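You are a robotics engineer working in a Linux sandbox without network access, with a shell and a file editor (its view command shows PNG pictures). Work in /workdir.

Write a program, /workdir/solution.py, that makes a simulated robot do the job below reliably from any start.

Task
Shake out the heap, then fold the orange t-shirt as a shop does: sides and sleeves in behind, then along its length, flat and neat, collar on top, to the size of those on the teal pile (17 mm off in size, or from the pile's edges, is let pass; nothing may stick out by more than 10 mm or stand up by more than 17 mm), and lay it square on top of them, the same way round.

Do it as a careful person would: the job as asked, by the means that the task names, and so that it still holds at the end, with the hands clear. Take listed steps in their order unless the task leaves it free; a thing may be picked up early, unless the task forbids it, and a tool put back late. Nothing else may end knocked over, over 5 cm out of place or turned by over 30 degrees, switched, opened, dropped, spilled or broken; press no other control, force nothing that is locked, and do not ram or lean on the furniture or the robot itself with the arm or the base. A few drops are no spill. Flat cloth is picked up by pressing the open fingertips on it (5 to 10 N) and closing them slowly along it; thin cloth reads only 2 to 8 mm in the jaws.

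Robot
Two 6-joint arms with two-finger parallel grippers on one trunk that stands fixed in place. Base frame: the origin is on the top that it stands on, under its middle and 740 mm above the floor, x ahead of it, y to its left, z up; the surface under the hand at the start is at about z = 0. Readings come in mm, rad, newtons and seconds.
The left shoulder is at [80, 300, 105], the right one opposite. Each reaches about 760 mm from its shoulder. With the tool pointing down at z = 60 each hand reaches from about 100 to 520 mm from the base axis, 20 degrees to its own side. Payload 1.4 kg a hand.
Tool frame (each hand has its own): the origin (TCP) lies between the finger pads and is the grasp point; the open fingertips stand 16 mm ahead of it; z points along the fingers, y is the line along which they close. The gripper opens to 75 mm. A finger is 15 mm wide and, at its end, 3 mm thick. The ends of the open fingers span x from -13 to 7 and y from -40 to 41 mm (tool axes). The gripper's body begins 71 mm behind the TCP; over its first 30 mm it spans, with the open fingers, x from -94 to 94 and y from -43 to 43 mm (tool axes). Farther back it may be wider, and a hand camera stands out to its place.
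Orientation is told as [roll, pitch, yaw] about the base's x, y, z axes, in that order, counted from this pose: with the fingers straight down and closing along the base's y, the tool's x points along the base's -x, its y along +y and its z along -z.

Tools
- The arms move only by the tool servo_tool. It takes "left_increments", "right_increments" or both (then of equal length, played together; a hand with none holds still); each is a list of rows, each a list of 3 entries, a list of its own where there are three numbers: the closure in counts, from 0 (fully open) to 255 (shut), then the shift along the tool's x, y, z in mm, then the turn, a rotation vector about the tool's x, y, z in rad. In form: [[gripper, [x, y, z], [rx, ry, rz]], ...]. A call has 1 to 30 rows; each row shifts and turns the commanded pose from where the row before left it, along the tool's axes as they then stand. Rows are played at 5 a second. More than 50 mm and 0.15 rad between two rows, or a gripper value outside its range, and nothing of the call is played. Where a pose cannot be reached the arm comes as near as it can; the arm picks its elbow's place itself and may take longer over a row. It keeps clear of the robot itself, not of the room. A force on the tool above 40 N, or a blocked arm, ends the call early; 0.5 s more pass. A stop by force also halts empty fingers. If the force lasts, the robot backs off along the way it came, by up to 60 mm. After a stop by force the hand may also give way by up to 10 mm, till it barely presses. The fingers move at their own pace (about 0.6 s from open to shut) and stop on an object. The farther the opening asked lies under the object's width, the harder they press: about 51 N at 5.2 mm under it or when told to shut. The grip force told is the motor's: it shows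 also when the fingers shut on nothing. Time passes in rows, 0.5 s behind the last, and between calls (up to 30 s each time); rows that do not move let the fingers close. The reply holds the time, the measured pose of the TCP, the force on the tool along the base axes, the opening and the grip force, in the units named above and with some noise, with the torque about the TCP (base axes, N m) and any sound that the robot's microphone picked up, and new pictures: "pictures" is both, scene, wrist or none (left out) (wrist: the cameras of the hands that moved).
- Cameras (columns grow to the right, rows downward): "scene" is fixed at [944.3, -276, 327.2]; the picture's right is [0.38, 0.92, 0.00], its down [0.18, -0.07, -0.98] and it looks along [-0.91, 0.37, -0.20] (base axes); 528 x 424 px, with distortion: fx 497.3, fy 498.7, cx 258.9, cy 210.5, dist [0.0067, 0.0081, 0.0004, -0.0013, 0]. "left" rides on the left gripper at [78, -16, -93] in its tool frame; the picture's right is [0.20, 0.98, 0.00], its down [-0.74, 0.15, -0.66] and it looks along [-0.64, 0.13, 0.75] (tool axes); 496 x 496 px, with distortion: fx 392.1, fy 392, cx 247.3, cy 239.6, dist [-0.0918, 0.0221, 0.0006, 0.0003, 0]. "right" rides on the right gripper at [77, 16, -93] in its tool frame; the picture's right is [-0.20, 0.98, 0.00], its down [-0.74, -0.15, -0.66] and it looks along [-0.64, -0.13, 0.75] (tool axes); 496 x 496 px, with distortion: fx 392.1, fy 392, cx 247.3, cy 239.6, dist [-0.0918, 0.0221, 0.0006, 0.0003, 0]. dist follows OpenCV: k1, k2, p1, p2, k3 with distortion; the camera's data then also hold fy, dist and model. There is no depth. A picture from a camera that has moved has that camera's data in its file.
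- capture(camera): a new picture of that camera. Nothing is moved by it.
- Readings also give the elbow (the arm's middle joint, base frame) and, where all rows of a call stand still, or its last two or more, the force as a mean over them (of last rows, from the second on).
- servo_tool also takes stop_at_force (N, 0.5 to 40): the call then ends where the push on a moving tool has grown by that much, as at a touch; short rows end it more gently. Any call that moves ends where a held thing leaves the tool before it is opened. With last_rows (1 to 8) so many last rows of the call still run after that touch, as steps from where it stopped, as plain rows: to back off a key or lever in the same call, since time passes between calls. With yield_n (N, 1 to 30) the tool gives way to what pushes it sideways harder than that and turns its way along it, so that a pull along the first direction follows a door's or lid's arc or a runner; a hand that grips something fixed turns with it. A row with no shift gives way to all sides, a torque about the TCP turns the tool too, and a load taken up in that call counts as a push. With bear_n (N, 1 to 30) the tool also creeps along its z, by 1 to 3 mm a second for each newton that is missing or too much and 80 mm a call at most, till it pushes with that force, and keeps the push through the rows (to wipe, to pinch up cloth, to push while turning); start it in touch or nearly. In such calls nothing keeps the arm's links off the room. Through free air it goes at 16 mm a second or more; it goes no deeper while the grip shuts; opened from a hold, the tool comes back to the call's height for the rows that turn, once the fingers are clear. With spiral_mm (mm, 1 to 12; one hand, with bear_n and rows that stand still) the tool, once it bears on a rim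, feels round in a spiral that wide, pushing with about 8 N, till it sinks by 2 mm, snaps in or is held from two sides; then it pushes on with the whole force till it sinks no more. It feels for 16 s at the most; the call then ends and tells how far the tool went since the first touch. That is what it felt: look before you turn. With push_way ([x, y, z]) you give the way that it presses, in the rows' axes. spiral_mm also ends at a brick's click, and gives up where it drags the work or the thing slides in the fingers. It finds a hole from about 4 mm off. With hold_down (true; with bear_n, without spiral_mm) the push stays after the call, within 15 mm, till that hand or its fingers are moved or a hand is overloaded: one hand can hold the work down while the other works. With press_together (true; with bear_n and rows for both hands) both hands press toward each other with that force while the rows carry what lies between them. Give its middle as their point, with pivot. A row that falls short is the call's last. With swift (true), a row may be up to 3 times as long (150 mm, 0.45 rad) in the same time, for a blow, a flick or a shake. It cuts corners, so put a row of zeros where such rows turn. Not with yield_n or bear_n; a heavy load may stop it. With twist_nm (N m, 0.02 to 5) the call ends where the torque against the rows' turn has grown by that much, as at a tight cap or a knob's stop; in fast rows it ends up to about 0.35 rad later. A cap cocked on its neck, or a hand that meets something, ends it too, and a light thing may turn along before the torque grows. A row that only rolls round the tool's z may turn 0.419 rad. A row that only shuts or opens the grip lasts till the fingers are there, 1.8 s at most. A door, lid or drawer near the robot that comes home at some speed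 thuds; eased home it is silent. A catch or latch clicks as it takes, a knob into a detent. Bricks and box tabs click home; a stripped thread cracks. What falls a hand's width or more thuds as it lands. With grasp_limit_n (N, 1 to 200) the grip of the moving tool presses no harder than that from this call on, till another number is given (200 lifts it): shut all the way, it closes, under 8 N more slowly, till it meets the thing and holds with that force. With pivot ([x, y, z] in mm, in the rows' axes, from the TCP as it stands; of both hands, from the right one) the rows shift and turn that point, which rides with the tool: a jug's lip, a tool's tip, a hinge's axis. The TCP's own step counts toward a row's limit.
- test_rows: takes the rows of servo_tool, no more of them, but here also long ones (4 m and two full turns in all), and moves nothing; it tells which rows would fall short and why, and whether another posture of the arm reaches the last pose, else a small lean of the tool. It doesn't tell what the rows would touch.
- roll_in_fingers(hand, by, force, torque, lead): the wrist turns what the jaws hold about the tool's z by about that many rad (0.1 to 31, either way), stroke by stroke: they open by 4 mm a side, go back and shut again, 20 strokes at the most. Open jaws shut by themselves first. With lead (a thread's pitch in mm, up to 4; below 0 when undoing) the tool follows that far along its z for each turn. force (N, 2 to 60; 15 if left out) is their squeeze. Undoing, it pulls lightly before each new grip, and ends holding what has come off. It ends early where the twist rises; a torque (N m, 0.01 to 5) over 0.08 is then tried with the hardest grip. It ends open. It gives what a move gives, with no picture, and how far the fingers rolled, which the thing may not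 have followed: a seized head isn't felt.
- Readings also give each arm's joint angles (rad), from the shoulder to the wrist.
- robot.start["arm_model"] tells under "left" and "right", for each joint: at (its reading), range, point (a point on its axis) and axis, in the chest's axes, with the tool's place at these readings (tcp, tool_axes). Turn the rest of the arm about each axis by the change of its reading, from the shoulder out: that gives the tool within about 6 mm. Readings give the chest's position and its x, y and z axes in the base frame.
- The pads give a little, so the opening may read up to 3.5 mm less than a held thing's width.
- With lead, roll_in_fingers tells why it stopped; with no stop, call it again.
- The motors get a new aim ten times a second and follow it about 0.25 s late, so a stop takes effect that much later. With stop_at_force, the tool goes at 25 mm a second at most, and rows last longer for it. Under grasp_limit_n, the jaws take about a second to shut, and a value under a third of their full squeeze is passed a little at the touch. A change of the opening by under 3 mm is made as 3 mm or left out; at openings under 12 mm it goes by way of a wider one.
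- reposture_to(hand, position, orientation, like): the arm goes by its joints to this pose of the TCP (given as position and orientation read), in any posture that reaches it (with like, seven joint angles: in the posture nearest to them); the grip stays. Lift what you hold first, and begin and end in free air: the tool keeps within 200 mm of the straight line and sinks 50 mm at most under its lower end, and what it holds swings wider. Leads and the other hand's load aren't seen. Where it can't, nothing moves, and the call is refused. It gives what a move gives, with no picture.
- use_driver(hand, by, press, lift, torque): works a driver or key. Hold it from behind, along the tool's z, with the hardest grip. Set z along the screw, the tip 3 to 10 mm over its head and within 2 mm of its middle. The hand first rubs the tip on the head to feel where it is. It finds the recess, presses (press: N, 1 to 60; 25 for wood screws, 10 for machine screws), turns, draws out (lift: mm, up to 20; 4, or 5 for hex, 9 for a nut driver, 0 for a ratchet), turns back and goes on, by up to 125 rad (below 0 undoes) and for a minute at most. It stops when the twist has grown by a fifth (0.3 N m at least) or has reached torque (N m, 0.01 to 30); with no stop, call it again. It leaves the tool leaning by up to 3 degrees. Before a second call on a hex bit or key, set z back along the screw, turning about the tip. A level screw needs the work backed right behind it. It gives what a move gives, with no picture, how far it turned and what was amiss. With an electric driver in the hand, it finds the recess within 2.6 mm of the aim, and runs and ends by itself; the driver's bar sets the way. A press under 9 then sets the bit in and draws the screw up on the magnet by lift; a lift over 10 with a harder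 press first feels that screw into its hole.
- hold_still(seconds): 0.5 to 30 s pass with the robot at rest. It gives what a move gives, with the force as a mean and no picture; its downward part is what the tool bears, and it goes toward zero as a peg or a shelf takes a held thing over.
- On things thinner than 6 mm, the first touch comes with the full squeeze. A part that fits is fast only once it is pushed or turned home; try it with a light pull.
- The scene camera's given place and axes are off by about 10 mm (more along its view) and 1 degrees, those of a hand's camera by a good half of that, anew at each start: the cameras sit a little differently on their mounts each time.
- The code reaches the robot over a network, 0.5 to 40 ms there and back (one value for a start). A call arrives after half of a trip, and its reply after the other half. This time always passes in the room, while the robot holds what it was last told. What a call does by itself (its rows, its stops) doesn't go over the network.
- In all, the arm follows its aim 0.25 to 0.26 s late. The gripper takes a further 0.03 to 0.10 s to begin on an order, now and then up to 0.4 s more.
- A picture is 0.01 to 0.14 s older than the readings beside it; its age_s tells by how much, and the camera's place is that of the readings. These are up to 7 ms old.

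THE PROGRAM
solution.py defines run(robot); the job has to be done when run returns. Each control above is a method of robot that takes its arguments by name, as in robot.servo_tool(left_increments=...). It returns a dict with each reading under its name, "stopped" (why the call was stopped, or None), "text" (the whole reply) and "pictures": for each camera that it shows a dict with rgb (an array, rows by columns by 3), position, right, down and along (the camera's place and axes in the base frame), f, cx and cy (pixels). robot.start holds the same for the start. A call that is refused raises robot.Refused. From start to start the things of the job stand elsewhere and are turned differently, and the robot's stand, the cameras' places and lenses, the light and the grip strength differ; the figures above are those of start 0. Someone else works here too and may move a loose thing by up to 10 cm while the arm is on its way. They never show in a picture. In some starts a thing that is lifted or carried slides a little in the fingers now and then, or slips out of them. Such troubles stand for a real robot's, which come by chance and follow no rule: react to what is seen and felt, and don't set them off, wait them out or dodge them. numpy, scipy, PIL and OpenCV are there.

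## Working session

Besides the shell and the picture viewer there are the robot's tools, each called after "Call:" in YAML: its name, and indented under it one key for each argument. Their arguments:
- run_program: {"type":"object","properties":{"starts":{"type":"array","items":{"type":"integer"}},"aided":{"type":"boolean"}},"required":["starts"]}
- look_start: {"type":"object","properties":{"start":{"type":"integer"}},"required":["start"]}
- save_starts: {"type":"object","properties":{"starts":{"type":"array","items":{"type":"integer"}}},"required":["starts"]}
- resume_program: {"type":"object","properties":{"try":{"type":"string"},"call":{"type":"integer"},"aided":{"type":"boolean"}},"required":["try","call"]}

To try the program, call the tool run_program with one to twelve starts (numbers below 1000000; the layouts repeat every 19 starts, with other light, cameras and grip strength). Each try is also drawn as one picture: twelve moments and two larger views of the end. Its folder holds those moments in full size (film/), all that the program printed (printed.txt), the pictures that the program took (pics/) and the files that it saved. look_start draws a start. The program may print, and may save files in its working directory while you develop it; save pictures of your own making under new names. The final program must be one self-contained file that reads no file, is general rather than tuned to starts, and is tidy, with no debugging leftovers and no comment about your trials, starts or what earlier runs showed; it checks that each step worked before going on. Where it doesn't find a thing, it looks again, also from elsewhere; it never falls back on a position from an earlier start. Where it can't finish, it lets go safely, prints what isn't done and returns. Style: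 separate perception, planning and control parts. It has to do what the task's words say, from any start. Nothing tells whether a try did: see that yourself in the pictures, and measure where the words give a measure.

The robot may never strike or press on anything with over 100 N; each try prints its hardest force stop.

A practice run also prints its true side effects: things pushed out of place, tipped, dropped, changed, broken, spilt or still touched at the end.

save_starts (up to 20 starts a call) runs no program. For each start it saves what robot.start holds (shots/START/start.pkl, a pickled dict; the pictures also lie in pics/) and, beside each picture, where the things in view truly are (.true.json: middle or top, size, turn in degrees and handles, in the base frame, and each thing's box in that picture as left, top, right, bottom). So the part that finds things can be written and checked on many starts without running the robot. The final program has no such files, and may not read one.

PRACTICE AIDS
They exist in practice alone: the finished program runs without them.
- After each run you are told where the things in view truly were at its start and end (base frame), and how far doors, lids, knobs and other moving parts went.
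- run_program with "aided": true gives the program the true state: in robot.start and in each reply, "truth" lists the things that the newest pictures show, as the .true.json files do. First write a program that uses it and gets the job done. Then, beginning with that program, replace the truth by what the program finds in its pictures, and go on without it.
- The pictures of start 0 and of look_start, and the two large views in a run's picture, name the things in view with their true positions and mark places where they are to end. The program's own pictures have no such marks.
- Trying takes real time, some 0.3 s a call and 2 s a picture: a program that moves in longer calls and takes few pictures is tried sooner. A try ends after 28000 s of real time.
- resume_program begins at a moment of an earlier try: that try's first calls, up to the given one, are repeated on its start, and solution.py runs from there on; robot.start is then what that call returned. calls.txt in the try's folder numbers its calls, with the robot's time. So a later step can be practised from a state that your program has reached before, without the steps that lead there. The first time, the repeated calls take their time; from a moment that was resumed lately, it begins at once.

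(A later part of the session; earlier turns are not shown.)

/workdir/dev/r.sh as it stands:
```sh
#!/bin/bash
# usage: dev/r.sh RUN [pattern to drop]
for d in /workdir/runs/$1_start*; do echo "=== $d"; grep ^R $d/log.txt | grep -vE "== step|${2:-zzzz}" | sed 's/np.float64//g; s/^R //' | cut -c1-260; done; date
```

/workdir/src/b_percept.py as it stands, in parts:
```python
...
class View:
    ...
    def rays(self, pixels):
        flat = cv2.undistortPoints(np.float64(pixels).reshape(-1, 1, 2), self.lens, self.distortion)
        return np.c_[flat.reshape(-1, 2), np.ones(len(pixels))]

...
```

View /workdir/tmp.png

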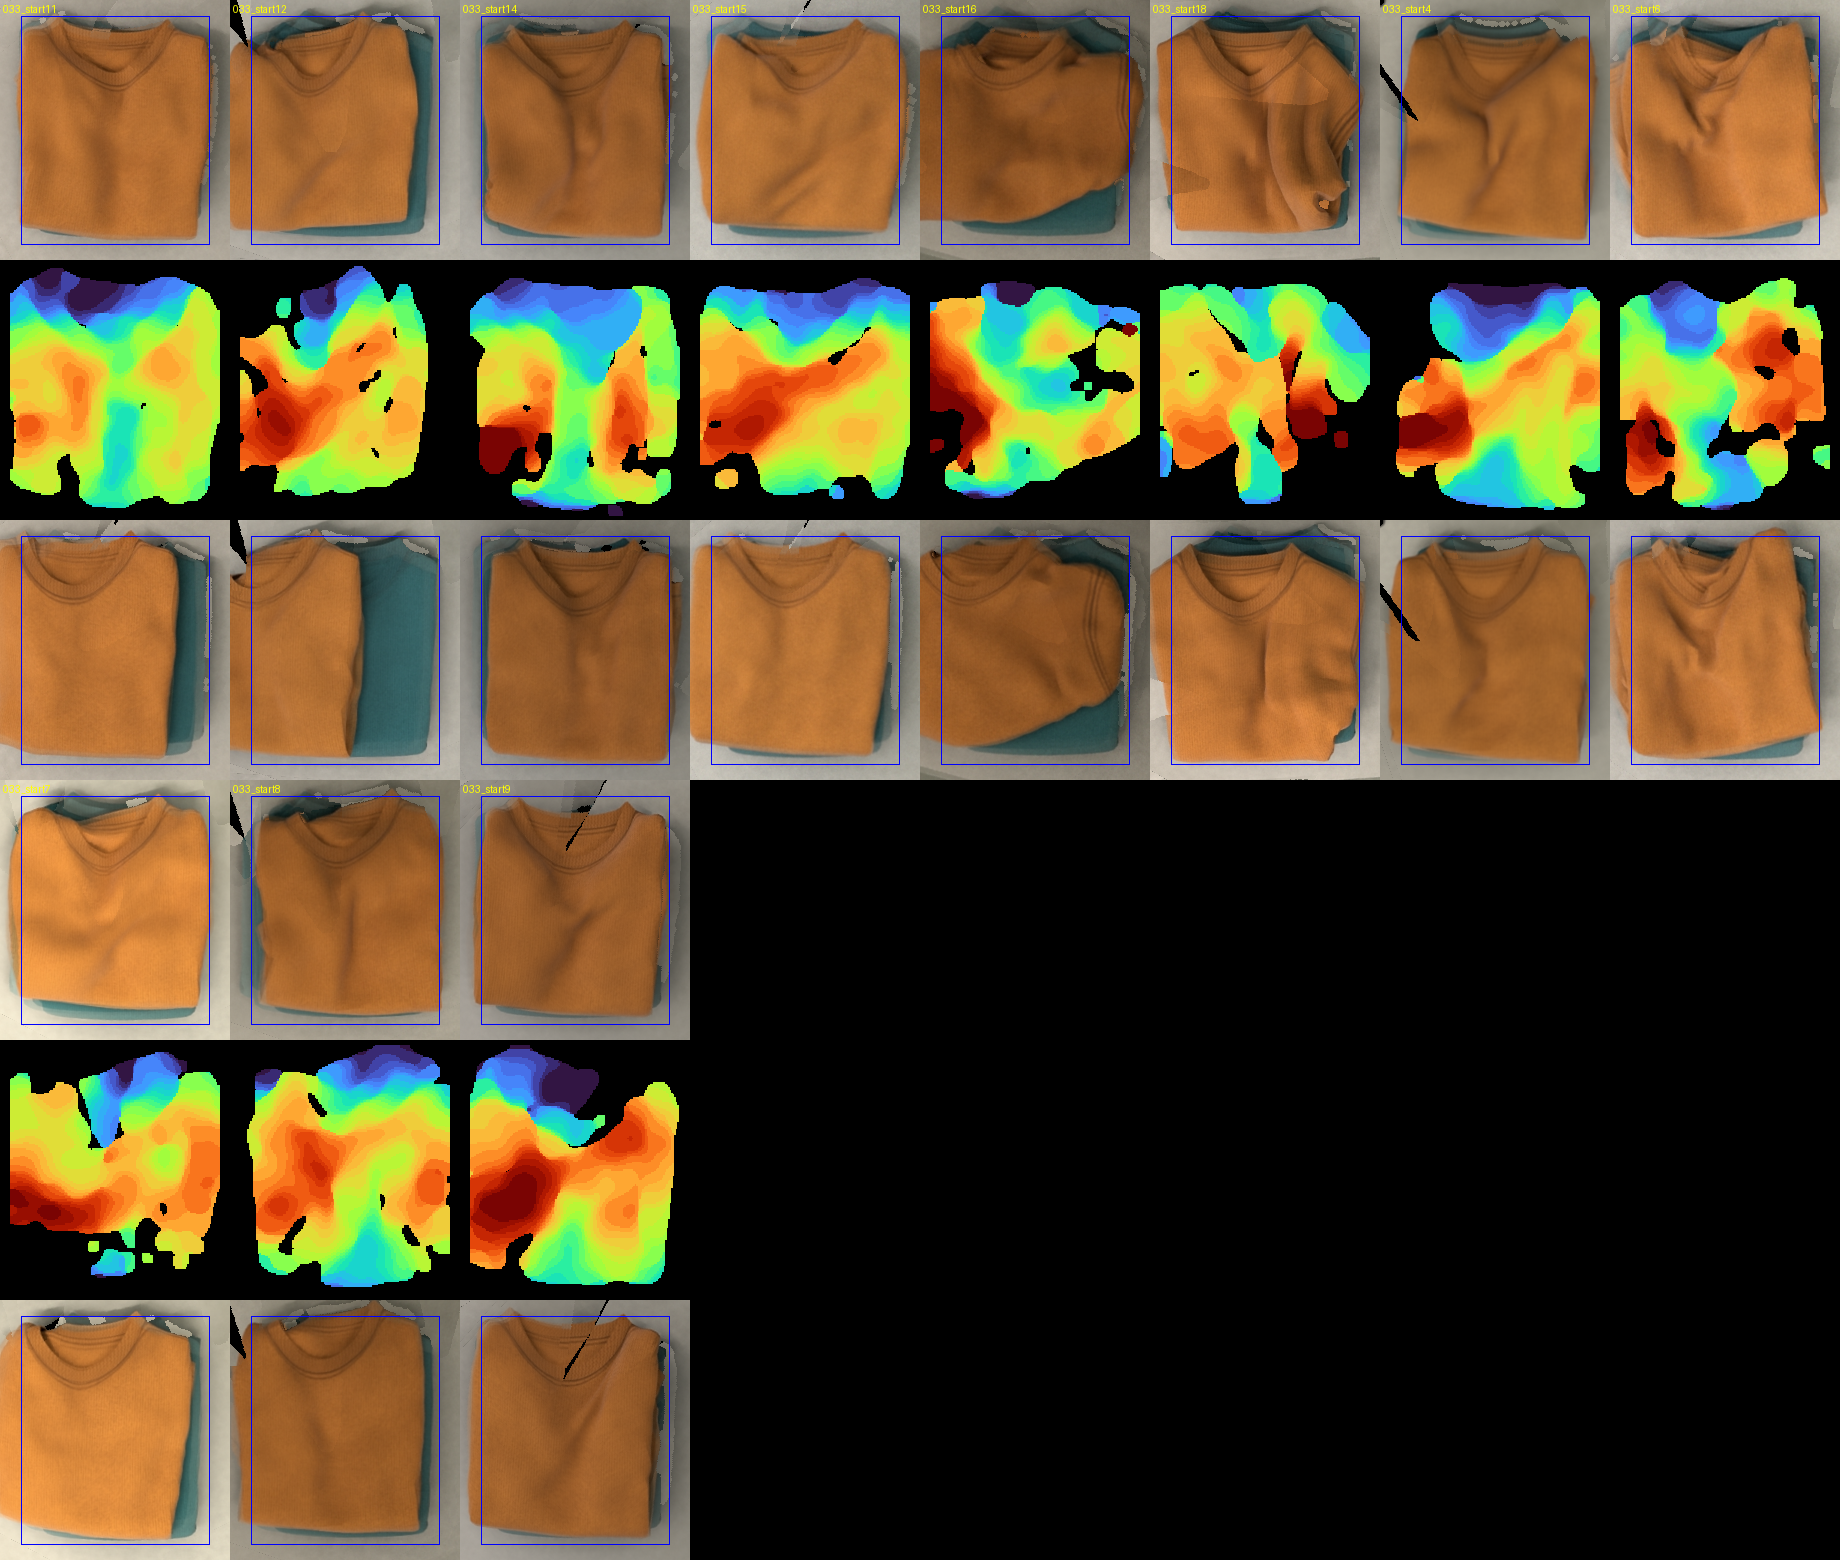

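```bash
cd /workdir && for k in 15 7 12 9 8 11 14 4; do echo "== $k $(grep 'R packet' runs/033_start$k/log.txt | tail -1) $(grep 'packet own' runs/033_start$k/log.txt | tail -1 | cut -c12-)"; grep -E "scoop" runs/033_start$k/log.txt | grep -v "^R" | grep " l aim" | cut -c1-170 | sed 's/real=[0-9]*//; s/t=[0-9.]*//' | awk '{$1="";$2="";print}'; done; dev/r.sh 033 | grep -E "===|slide|^packet|plan" | grep -A12 -E "start(6|14|16|18|3)$" | cut -c1-150 | head -5
```

```text
== 15 R packet 107 (397,38,6.03) 222x194 own [[-69, -76, 6], [-71, 58, 5], [-22, 45, 12], [-5, -71, 18]] neck [-103.   -1.] top 43.0 open 0.28
  l aim[413.2 137.6 36.6] off[1.6 1. 2.6] z[ -5 -94 -33] F[-0.9 0.8 1.4] e=1.53 w=53.8
  l aim[410.1 104.8 24.4] off[4.6 4.2 4.2] z[ -3 -95 -32] F[2.3 4.2 2.7] e=1.68 w=53.4
  l aim[409.7 115.7 -7.7] off[ 1.6 -5.3 15.8] z[ 9 -89 -45] F[-0.8 0.2 3. ] e=1.90 w=4.3
  l aim[410.9 115.8 23. ] off[-0.1 -1.5 0.3] z[ 2 -93 -37] F[-0.5 -1. 0.1] e=1.77 w=4.3
== 7 R packet 106 (380,31,5.59) 222x186 own [[-72, -63, 6], [-72, 75, 5], [-21, 42, 6], [-1, -40, 18]] neck [-102.   -5.] top 38.0 open 0.28
  l aim[419.7 126.2 36.6] off[2.5 0.5 2.8] z[ 11 -94 -32] F[-0.5 -0.8 -0.3] e=1.94 w=53.8
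  l aim[422.9 80.6 24.7] off[1.6 1.1 4.9] z[ 12 -94 -33] F[-1.1 -0.1 0.3] e=2.02 w=53.8
  l aim[419.4 91.5 -7.8] off[ 5.1 -5.8 16.6] z[ 22 -86 -45] F[ 1.8 -0.6 3.6] e=2.13 w=5.1
  l aim[421.6 92.9 23.1] off[ 0.3 -0. 0.3] z[ 15 -92 -37] F[-2. -0.3 0.4] e=2.06 w=5.1
== 12 R packet 80 (397,44,5.53) 218x184 own [[-63, -65, 5], [-82, 58, 6], [-3, 12, 5], [8, -83, 11]] neck [-100.    2.] top 43.0 open 0.27
  l aim[442.4 135.8 36.6] off[2. 2. 4.] z[ 5 -94 -32] F[-0.1 -0.5 0.6] e=1.67 w=53.9
  l aim[443. 88.9 24.5] off[6.2 6.9 5.3] z[ 7 -94 -32] F[2. 2.5 2.1] e=1.81 w=53.7
  l aim[440.5 99.8 -8.2] off[ 4.1 -5.3 17.3] z[ 17 -88 -45] F[ 1.7 -0.7 4. ] e=1.95 w=4.2
  l aim[442.5 101.3 23.1] off[ 0.4 -1.5 0.9] z[ 9 -93 -36] F[-1.6 -0.9 0.2] e=1.86 w=4.1
== 9 R packet 108 (423,-12,6.25) 229x180 own [[-70, -67, 6], [-66, 72, 6], [0, 21, 5], [7, -23, 7]] neck [-106.    1.] top 43.0 open 0.27
  l aim[415.4 82.4 36.6] off[1.9 0.1 2.5] z[ 17 -93 -32] F[ 0.5 0. -0.1] e=2.04 w=54.0
  l aim[419.4 50.6 24.6] off[-1.7 1.6 5. ] z[ 17 -93 -33] F[-1.7 0.7 0.8] e=2.06 w=54.0
  l aim[415.2 61.7 -8.7] off[ 4.4 -4.3 15.8] z[ 29 -85 -44] F[ 1. -0.4 4.8] e=2.15 w=8.6
  l aim[417.6 61.5 23. ] off[-1.2 -0.9 -0.6] z[ 21 -91 -36] F[-1.9 0.7 -0.4] e=2.09 w=8.2
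== 8 R packet 108 (404,-5,5.59) 230x184 own [[-62, -73, 6], [-70, 64, 6], [-25, 35, 5], [11, -109, 4]] neck [-107.   -6.] top 35.0 open 0.29
  l aim[442.9 89.7 36.6] off[ 2.9 -0.6 3.5] z[ 11 -94 -33] F[ 0. -0.5 1.1] e=1.79 w=54.1
  l aim[445.9 44.9 24.4] off[1.8 2.2 5.2] z[ 12 -94 -32] F[0.1 1.6 0.3] e=1.84 w=54.1
  l aim[442.3 56.1 -9.3] off[ 5.4 -5.3 15.9] z[ 25 -86 -45] F[0.3 0. 4. ] e=1.96 w=7.6
  l aim[444.6 57.2 23. ] off[ 1.2 -1.1 0.2] z[ 15 -92 -36] F[-1.9 0.2 0. ] e=1.88 w=7.4
== 11 R packet 120 (403,-56,0.19) 228x178 own [[-75, -68, 6], [-70, 72, 5], [-16, 62, 18], [-6, -47, 19]] neck [-103.    4.] top 43.0 open 0.27
  l aim[375. 33.4 36.6] off[1.9 1.2 3.2] z[ 37 -87 -31] F[-0.5 -1.2 0.2] e=2.49 w=54.0
  l aim[385.5 3.1 24. ] off[-0.7 3. 4. ] z[ 37 -87 -33] F[-0.9 1.5 1.8] e=2.42 w=53.8
  l aim[377.5 15.2 -11.7] off[ 8.5 -5.6 18.6] z[ 47 -76 -45] F[0.6 1. 2.3] e=2.45 w=8.7
  l aim[381.8 13. 23.1] off[-0.6 0.7 0.5] z[ 40 -84 -36] F[0.9 0.7 0.5] e=2.46 w=8.4
== 14 R packet 101 (443,-45,5.74) 222x179 own [[-72, -54, 6], [-68, 71, 5], [-49, 47, 11], [-9, -60, 12]] neck [-101.   -7.] top 44.0 open 0.27
  l aim[482. 40.1 36.6] off[11.2 -0.4 -0.4] z[-24 -91 -33] F[-5. -1.6 -0.2] e=0.58 w=54.1
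  l aim[463.3 10.3 23.9] off[6.2 4.1 3.7] z[-29 -90 -32] F[4.3 1. 2.1] e=0.74 w=53.8
  l aim[465.5 21.1 -10. ] off[ 0.4 -4.9 20.1] z[-19 -87 -45] F[1.9 1.7 4.8] e=1.17 w=8.2
  l aim[467.2 20.6 23.1] off[ 1. -0.2 1. ] z[-25 -89 -38] F[-2.7 -0.7 -1.5] e=0.96 w=8.2
== 4 R packet 80 (401,38,5.54) 226x186 own [[-70, -70, 6], [-69, 76, 5], [-20, 46, 7], [-3, -40, 13]] neck [-102.   -8.] top 46.0 open 0.29
  l aim[446.4 131.4 36.6] off[1.4 1. 4.9] z[ 7 -94 -32] F[0.2 0.2 1.2] e=1.57 w=54.5
  l aim[448.1 85.3 24.3] off[3.4 3.4 2.7] z[ 8 -94 -32] F[1.8 1.5 0.2] e=1.69 w=54.5
  l aim[445.9 96.2 -8.7] off[ 3.1 -5. 14. ] z[ 20 -87 -44] F[ 1.6 -0.8 3.9] e=1.86 w=7.2
  l aim[447.4 97.6 23. ] off[-0.5 -0.7 0.8] z[ 12 -93 -36] F[-0.5 -0.6 0.2] e=1.76 w=7.0
=== /workdir/runs/033_start14
slide 10 (349,-157,0.05) -> (329,4,0.15) {'left': ([177.0, 126.0], (1.6)), 'right': ([-142.0, 126.0], (1.6))}
  plan ['slide', 'slide_to'] 9 []
  plan ['fold_side', 'run'] 7 ['right']
  plan ['fold_side', 'run'] 7 []
```

```bash
cd /workdir && for d in runs/033_start*; do echo "== $d"; grep -E "^R shirt" $d/log.txt | tail -1 | cut -c8-; grep "shirt own" $d/log.txt | tail -1 | cut -c10-; grep -E "packet own" $d/log.txt | head -1 | cut -c10-; grep -E "^R (packet|slide)" $d/log.txt | awk '/packet/{p=1} p' | sed 's/np.float64//g' | cut -c3-110 | tr '\n' '|'; echo; done
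```

```text
== runs/033_start11
 87 (98,-51,-0.02) [-1, 1] [(-84, 88), (-86, 90), (-86, 88), (-88, 86), (-88, 88), (-90, 90), (-74, 92)]
 own [[423, 69, 7], [421, -78, 6], [87, 36, 16], [89, -61, 15]] neck [2. 6.] top 25.0 open 0.53
t own [[-72, -71, 6], [-69, 75, 5], [-18, 65, 17], [-2, -49, 19]] neck [-104.   -4.] top 41.0 open 0.27
packet 100 (437,-61,3.13) 226x186|slide 100 (437,-61,3.13) -> (407,-61,0.06) {'right': ([0.0, 0.0], (0.5))}|packet 111 (403,-57,0.19) 229x178|packet 120 (403,-56,0.19) 228x178|
== runs/033_start12
 46 (87,28,-0.18) [-1, 1] [(-91, 94), (-94, 92), (-92, 92), (-90, 88), (-88, 88), (-86, 86), (-84, 82)]
 own [[414, 66, 6], [429, -59, 6], [91, 53, 6], [82, -49, 20]] neck [ 8. -0.] top 24.0 open 0.53
t own [[-70, -64, 5], [-83, 61, 6], [-5, 11, 4], [-1, -78, 11]] neck [-104.    4.] top 46.0 open 0.27
packet 59 (417,-30,2.96) 218x187|slide 59 (417,-30,2.96) -> (387,60,5.75) {'right': ([0.0, 0.0], (1.6))}|packet 71 (396,43,5.53) 218x184|packet 80 (397,44,5.53) 218x184|
== runs/033_start14
 57 (116,-32,0.13) [-1, 1] [(-85, 90), (-87, 88), (-85, 88), (-89, 88), (-89, 88), (-87, 90), (-83, 86)]
 own [[423, 58, 6], [419, -70, 6], [92, 66, 8], [90, -59, 13]] neck [5. 3.] top 23.0 open 0.52
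t own [[-76, -58, 6], [-69, 69, 5], [-50, 44, 12], [-15, -58, 18]] neck [-106.   -3.] top 42.0 open 0.27
packet 70 (452,13,3.26) 223x180|slide 70 (452,13,3.26) -> (422,-47,6.05) {'left': ([0.0, 0.0], (2.6))}|packet 82 (444,-41,5.45) 225x176|slide 82 (444,-41,5.45) -> (444,-41,5.87) {'right': ([0.0, 0.0], (1.0))}|packet 92 (444,-46,5.74) 221x178|packet 101 (443,-45,5.74) 222x179|
== runs/033_start15
 73 (79,-55,0.05) [-1, 1] [(-82, 94), (-86, 94), (-87, 90), (-89, 88), (-89, 88), (-87, 88), (-81, 90)]
 own [[424, 70, 7], [418, -68, 5], [90, 47, 16], [88, -58, 16]] neck [6. 6.] top 25.0 open 0.52
t own [[-71, -73, 6], [-66, 64, 5], [-16, 46, 15], [-5, -69, 17]] neck [-103.   -1.] top 43.0 open 0.28
packet 86 (420,-40,3.20) 221x194|slide 86 (420,-40,3.20) -> (390,50,6.22) {'right': ([0.0, 0.0], (1.0))}|packet 98 (397,37,6.02) 222x194|packet 107 (397,38,6.03) 222x194|
== runs/033_start16
 56 (151,-335,0.37) [-1, 1] [(-84, 88), (-92, 90), (-84, 88), (-86, 86), (-84, 86), (-84, 86), (-81, 88)]
 own [[421, 67, 6], [417, -66, 6], [65, 22, 13], [82, -46, 25]] neck [4. 5.] top 37.0 open 0.5
t own [[-61, -72, 6], [-56, 61, 5], [-17, 61, 12], [17, -37, 23]] neck [-111.  -15.] top 49.0 open 0.3
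packet 69 (472,-215,3.45) 234x208|slide 69 (472,-215,3.45) -> (412,-215,6.20) {'right': ([0.0, 0.0], (2.6))}|packet 80 (419,-212,6.02) 238x205|packet 89 (420,-213,6.01) 241x206|slide 89 (420,-213,6.01) -> (420,-213,5.98) {'right': ([0.0, 0.0], (2.1))}|packet 99 (419,-212,6.01) 238x207|
== runs/033_start18
 88 (148,-309,0.30) [-1, 1] [(-77, 92), (-86, 89), (-80, 86), (-86, 82), (-86, 82), (-85, 84), (-82, 82)]
 own [[424, 63, 6], [424, -48, 6], [76, 48, 5], [93, -59, 30]] neck [11.  6.] top 34.0 open 0.49
t own [[-81, -68, 6], [-78, 42, 5], [-18, 42, 19], [-5, -28, 9]] neck [-97. -11.] top 46.0 open 0.27
packet 101 (473,-211,3.39) 215x196|slide 101 (473,-211,3.39) -> (413,-211,6.20) {'right': ([0.0, 0.0], (2.6))}|packet 112 (414,-223,5.87) 221x189|packet 121 (414,-221,5.88) 220x189|
== runs/033_start3
 9 (260,-505,0.80) [] 
 own [[435, 167, 2], [432, -166, 2], [85, -249, 3], [89, 257, 3]] neck [-1.  5.] top 10.0 open 1.0

== runs/033_start4
 46 (84,-34,0.01) [-1, 1] [(-86, 90), (-88, 88), (-90, 90), (-90, 92), (-93, 92), (-93, 94), (-93, 92)]
 own [[429, 67, 6], [422, -82, 5], [90, 43, 17], [88, -52, 9]] neck [ 6. -1.] top 29.0 open 0.54
t own [[-77, -64, 6], [-70, 84, 5], [-20, 51, 12], [-9, -36, 20]] neck [-107.   -1.] top 45.0 open 0.29
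packet 59 (426,-28,3.14) 226x188|slide 59 (426,-28,3.14) -> (396,32,5.74) {'right': ([0.0, 0.0], (1.6))}|packet 71 (401,38,5.53) 226x186|packet 80 (401,38,5.54) 226x186|
== runs/033_start6
 59 (89,-32,-0.02) [-1, 1] [(-88, 90), (-88, 92), (-90, 92), (-88, 86), (-90, 88), (-89, 90), (-87, 88)]
 own [[426, 61, 6], [416, -78, 10], [90, 63, 10], [87, -52, 16]] neck [ 5. -2.] top 25.0 open 0.52
t own [[-74, -57, 6], [-62, 81, 9], [-18, 26, 5], [-19, -48, 17]] neck [-106.   12.] top 48.0 open 0.28
packet 72 (429,-33,3.13) 227x186|slide 72 (429,-33,3.13) -> (399,27,5.74) {'left': ([0.0, 0.0], (2.1))}|packet 82 (402,27,5.37) 229x177|packet 91 (400,27,5.36) 231x178|
== runs/033_start7
 75 (71,41,-0.11) [-1, 1] [(-88, 90), (-90, 90), (-89, 90), (-90, 88), (-89, 88), (-89, 90), (-89, 90)]
 own [[420, 67, 6], [421, -77, 6], [87, 52, 6], [78, -53, 15]] neck [2. 4.] top 26.0 open 0.52
t own [[-69, -67, 6], [-65, 77, 5], [-15, 44, 7], [-1, -39, 23]] neck [-103.    0.] top 42.0 open 0.28
packet 87 (408,1,3.07) 228x194|slide 87 (408,1,3.07) -> (378,31,5.74) {'left': ([0.0, 0.0], (2.1))}|packet 97 (380,30,5.59) 222x188|packet 106 (380,31,5.59) 222x186|
== runs/033_start8
 75 (95,31,-0.18) [-1, 1] [(-84, 88), (-86, 90), (-88, 88), (-90, 86), (-90, 88), (-90, 90), (-90, 90)]
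 own [[423, 71, 6], [425, -68, 6], [92, 59, 6], [89, -71, 19]] neck [2. 8.] top 25.0 open 0.53
t own [[-65, -71, 6], [-67, 67, 6], [-22, 35, 5], [10, -107, 4]] neck [-106.   -3.] top 37.0 open 0.29
packet 88 (432,-35,2.98) 231x183|slide 88 (432,-35,2.98) -> (402,-5,5.75) {'right': ([0.0, 0.0], (1.6))}|packet 99 (404,-6,5.60) 228x184|packet 108 (404,-5,5.59) 230x184|
== runs/033_start9
 75 (74,26,-0.09) [-1, 1] [(-86, 88), (-88, 88), (-88, 88), (-90, 86), (-90, 88), (-92, 90), (-90, 90)]
 own [[423, 71, 7], [423, -70, 7], [93, 50, 15], [85, -57, 14]] neck [1. 7.] top 23.0 open 0.52
t own [[-68, -66, 6], [-66, 74, 6], [4, 20, 5], [10, -23, 9]] neck [-106.    0.] top 45.0 open 0.28
packet 88 (413,-3,3.04) 230x184|slide 88 (413,-3,3.04) -> (413,-3,6.40) {'right': ([0.0, 0.0], (0.5))}|packet 99 (423,-12,6.25) 228x179|packet 108 (423,-12,6.25) 229x180|
```

```bash
cd /workdir && for k in 6 14 7 11 15 9 8 4 12; do echo "== $k"; awk '/== step 5/{p=1} /== step 6/{p=0} p' runs/033_start$k/log.txt | grep -E "move<slide|move<desc|rise" | head -5 | cut -c1-170 | sed 's/real=[0-9]*//' ; done; grep -E "^R" runs/033_start3/log.txt | cut -c1-200
```

```text
== 6
  [74] move<descend<slide           t=209.3  l aim[429.3 -33.2  33. ] off[1.6 0.4 0.6] z[   1    0 -100] F[ 1.  -0.4  0.8] e=0.79 w=70.0 
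  [75] move<slide<slide_to          t=210.0  l aim[428.2 -33.4  16. ] off[ 3.2  0.6 -2.5] z[   0    0 -100] F[-0.6 -0.6  1.7] e=0.86 w=70.0 
  [77] move<slide<slide_to          t=217.8  l aim[397.3  34.  -15.4] off[ 1.1 -8.6 19.1] z[  -2    1 -100] F[ 2.2 -1.6  8. ] e=1.02 w=69.7 
  [78] follow<rise<slide            t=219.0  l aim[398.4  25.4  78.7] off[-0.2  0.6 -9.2] z[   8    4 -100] F[-0.8  0.9 -1.1] e=0.88 w=70.0 
== 14
  [73] move<descend<slide           t=224.6  l aim[452.2  13.3  33. ] off[0.5 1.2 0. ] z[  -1    0 -100] F[ 0.8 -0.8  0.4] e=0.74 w=70.0 
  [74] move<slide<slide_to          t=225.4  l aim[451.8  12.5  16. ] off[ 0.7  1.3 -3.5] z[  -1    1 -100] F[ 2.  -0.9  1.6] e=0.81 w=70.0 
  [76] move<slide<slide_to          t=233.6  l aim[413.8 -31.6 -22.1] off[ 11.3 -15.7  25.8] z[   0    1 -100] F[ 3.1 -0.8  9.1] e=0.79 w=70.0 
  [77] follow<rise<slide            t=234.8  l aim[425.  -47.2  78.5] off[11.3 -9.6 -6. ] z[ 10  -6 -99] F[-0.3  1.2 -0.8] e=0.62 w=70.0 
  [85] move<descend<slide           t=256.9  r aim[444.3 -41.2  33. ] off[-0.1  0.4  3.7] z[   1    1 -100] F[0.6 1.  1.5] e=0.88 w=70.0 
== 7
  [89] move<descend<slide           t=262.3  l aim[408.    1.3  33. ] off[ 0.4 -1.3  4.5] z[   0   -1 -100] F[-0.3 -0.2  0.3] e=1.21 w=69.8 
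  [90] move<slide<slide_to          t=263.1  l aim[407.7   2.3  16. ] off[ 1.9 -2.6  7. ] z[   1   -1 -100] F[ 0.3 -0.9  1.2] e=1.26 w=69.8 
  [92] move<slide<slide_to          t=270.9  l aim[375.5  39.5 -13.4] off[ 3.9 -6.7 19.9] z[   0    1 -100] F[ 1.7 -1.2  9.9] e=1.22 w=69.8 
  [93] follow<rise<slide            t=272.2  l aim[379.5  32.8  81.4] off[ 0.2  1.5 -1.8] z[   2    4 -100] F[-2.4  2.5 -1.7] e=0.95 w=69.8 
== 11
  [103] move<descend<slide           t=281.6  r aim[436.9 -61.   33. ] off[-0.6  0.4  6. ] z[   0    1 -100] F[ 0.9 -0.3  0.4] e=1.08 w=70.0 
  [104] move<slide<slide_to          t=282.4  r aim[437.3 -61.3  16. ] off[0.4 1.5 5.8] z[   0    1 -100] F[ 0.3 -0.7  0.8] e=1.13 w=70.0 
  [106] move<slide<slide_to          t=291.2  r aim[400.8 -72.  -15. ] off[ 2.9 13.3 20.2] z[  -2    1 -100] F[-0.3 -0.5  7.4] e=1.36 w=70.0 
  [107] follow<rise<slide            t=292.4  r aim[403.7 -58.7  80.1] off[-1.6 -1.2 -7.3] z[  -3   -3 -100] F[-0.1  0.2 -1.1] e=1.11 w=70.0 
== 15
  [89] move<descend<slide           t=260.9  r aim[419.7 -40.1  33. ] off[-0.5  0.3  3.3] z[   0    0 -100] F[ 0.3 -0.5  0.9] e=0.99 w=69.8 
  [90] move<slide<slide_to          t=261.6  r aim[420.1 -40.3  16. ] off[-0.5  0.6  5.8] z[   0    0 -100] F[1.4 0.9 1.3] e=1.05 w=69.8 
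  [92] move<slide<slide_to          t=270.2  r aim[376.2  41.3 -20.7] off[18.2 -4.2 27. ] z[   0   -3 -100] F[ 2.1 -0.6  9.2] e=0.99 w=69.8 
  [93] follow<rise<slide            t=271.4  r aim[394.4  37.1  81.2] off[ 0.2  1.  -2.4] z[ 14  -8 -99] F[2.4 3.4 1.6] e=0.84 w=69.8 
== 9
  [91] move<descend<slide           t=264.5  r aim[413.1  -3.1  33. ] off[-1.7 -0.7  4.6] z[   0    1 -100] F[-0.5 -0.8  0.1] e=1.06 w=69.6 
  [92] move<slide<slide_to          t=265.3  r aim[414.3  -2.6  16. ] off[-2.8 -0.1  5.9] z[   0    0 -100] F[-1.3 -0.5  0.6] e=1.10 w=69.6 
  [94] move<slide<slide_to          t=274.7  r aim[403.1  -4.3 -19.1] off[14.8 -3.8 22.9] z[   1   -2 -100] F[ 0.3 -0.4  7.8] e=0.99 w=69.5 
  [95] follow<rise<slide            t=275.8  r aim[417.8  -8.2  78.7] off[-1.9  0.5 -2. ] z[  1  10 -99] F[ 1.6  1.2 -0.1] e=0.92 w=69.6 
== 8
  [91] move<descend<slide           t=264.6  r aim[432.2 -34.7  33. ] off[-0.6  1.2  5.2] z[   2    0 -100] F[1.1 1.1 1.8] e=0.74 w=69.9 
  [92] move<slide<slide_to          t=265.3  r aim[432.6 -35.6  16. ] off[0.6 1.7 7.5] z[   0    0 -100] F[-0.2  0.1  0.7] e=0.77 w=69.9 
  [94] move<slide<slide_to          t=273.5  r aim[386.1 -14.1 -18.4] off[11.4  6.2 25.3] z[  -2   -1 -100] F[0.1 1.3 9.3] e=1.27 w=69.9 
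  [95] follow<rise<slide            t=274.6  r aim[397.5  -7.9  81.8] off[-1.2 -0.  -9.2] z[   3   -8 -100] F[ 0.3 -0.1 -0.8] e=1.02 w=69.9 
== 4
  [62] move<descend<slide           t=194.2  r aim[425.9 -27.9  33. ] off[-2.7  1.3  5.6] z[   9    0 -100] F[-1.6 -1.3 -1. ] e=0.75 w=69.9 
  [63] move<slide<slide_to          t=195.0  r aim[427.8 -28.8  16. ] off[-2.8  1.2  4.9] z[   6    0 -100] F[-3.4 -2.5 -0.5] e=0.73 w=69.9 
  [65] move<slide<slide_to          t=202.8  r aim[385.6  26.3 -20.1] off[11.5  6.  27.9] z[   0    0 -100] F[0.3 1.  8.5] e=0.98 w=69.9 
  [66] follow<rise<slide            t=203.9  r aim[397.   32.2  82.8] off[ 1.6  0.2 -3.8] z[ 19  -7 -98] F[ 0.4  1.  -0.2] e=0.92 w=69.9 
== 12
  [62] move<descend<slide           t=198.1  r aim[416.7 -29.9  33. ] off[-0.   1.3  1.9] z[  -1    0 -100] F[0.1 0.2 0.2] e=0.95 w=70.0 
  [63] move<slide<slide_to          t=198.8  r aim[416.7 -30.8  16. ] off[-0.9  1.7  0.1] z[  -1    0 -100] F[-1.1 -0.5  1.3] e=1.02 w=70.0 
  [65] move<slide<slide_to          t=207.0  r aim[370.9  48.4 -20.9] off[21.3 -3.9 30. ] z[   1   -5 -100] F[ 1.6 -0.6  9.2] e=1.00 w=69.9 
  [66] follow<rise<slide            t=208.4  r aim[392.1  44.4  84. ] off[ 1.8  0.7 -3.9] z[ 12 -10 -99] F[1.  2.1 0.8] e=0.79 w=70.0 
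R == step 0 finding the shirt and the pile at call 0 t 0 real 0
R pile 5 (252,54,0.76) 213x174 [([0.0, 3.0], -1.4), ([-10.0, 3.0], -3.4)]
R == step 1 laying the shirt out within reach at call 5 t 8 real 9
R shirt 9 (260,-505,0.80) [] 
R   shirt own [[435, 167, 2], [432, -166, 2], [85, -249, 3], [89, 257, 3]] neck [-1.  5.] top 10.0 open 1.0
R == step 2 folding in a side and its sleeve at call 9 t 16 real 55
R   plan ['fold_side', 'run'] 7 ['right']
R   sleeve [-3. 14.] 0.0 0.88
R   pinch 14 [75.0, 4.1]
R == step 3 folding in a side and its sleeve at call 24 t 82 real 259
R TROUBLE Trouble('the arms cannot reach') 
```

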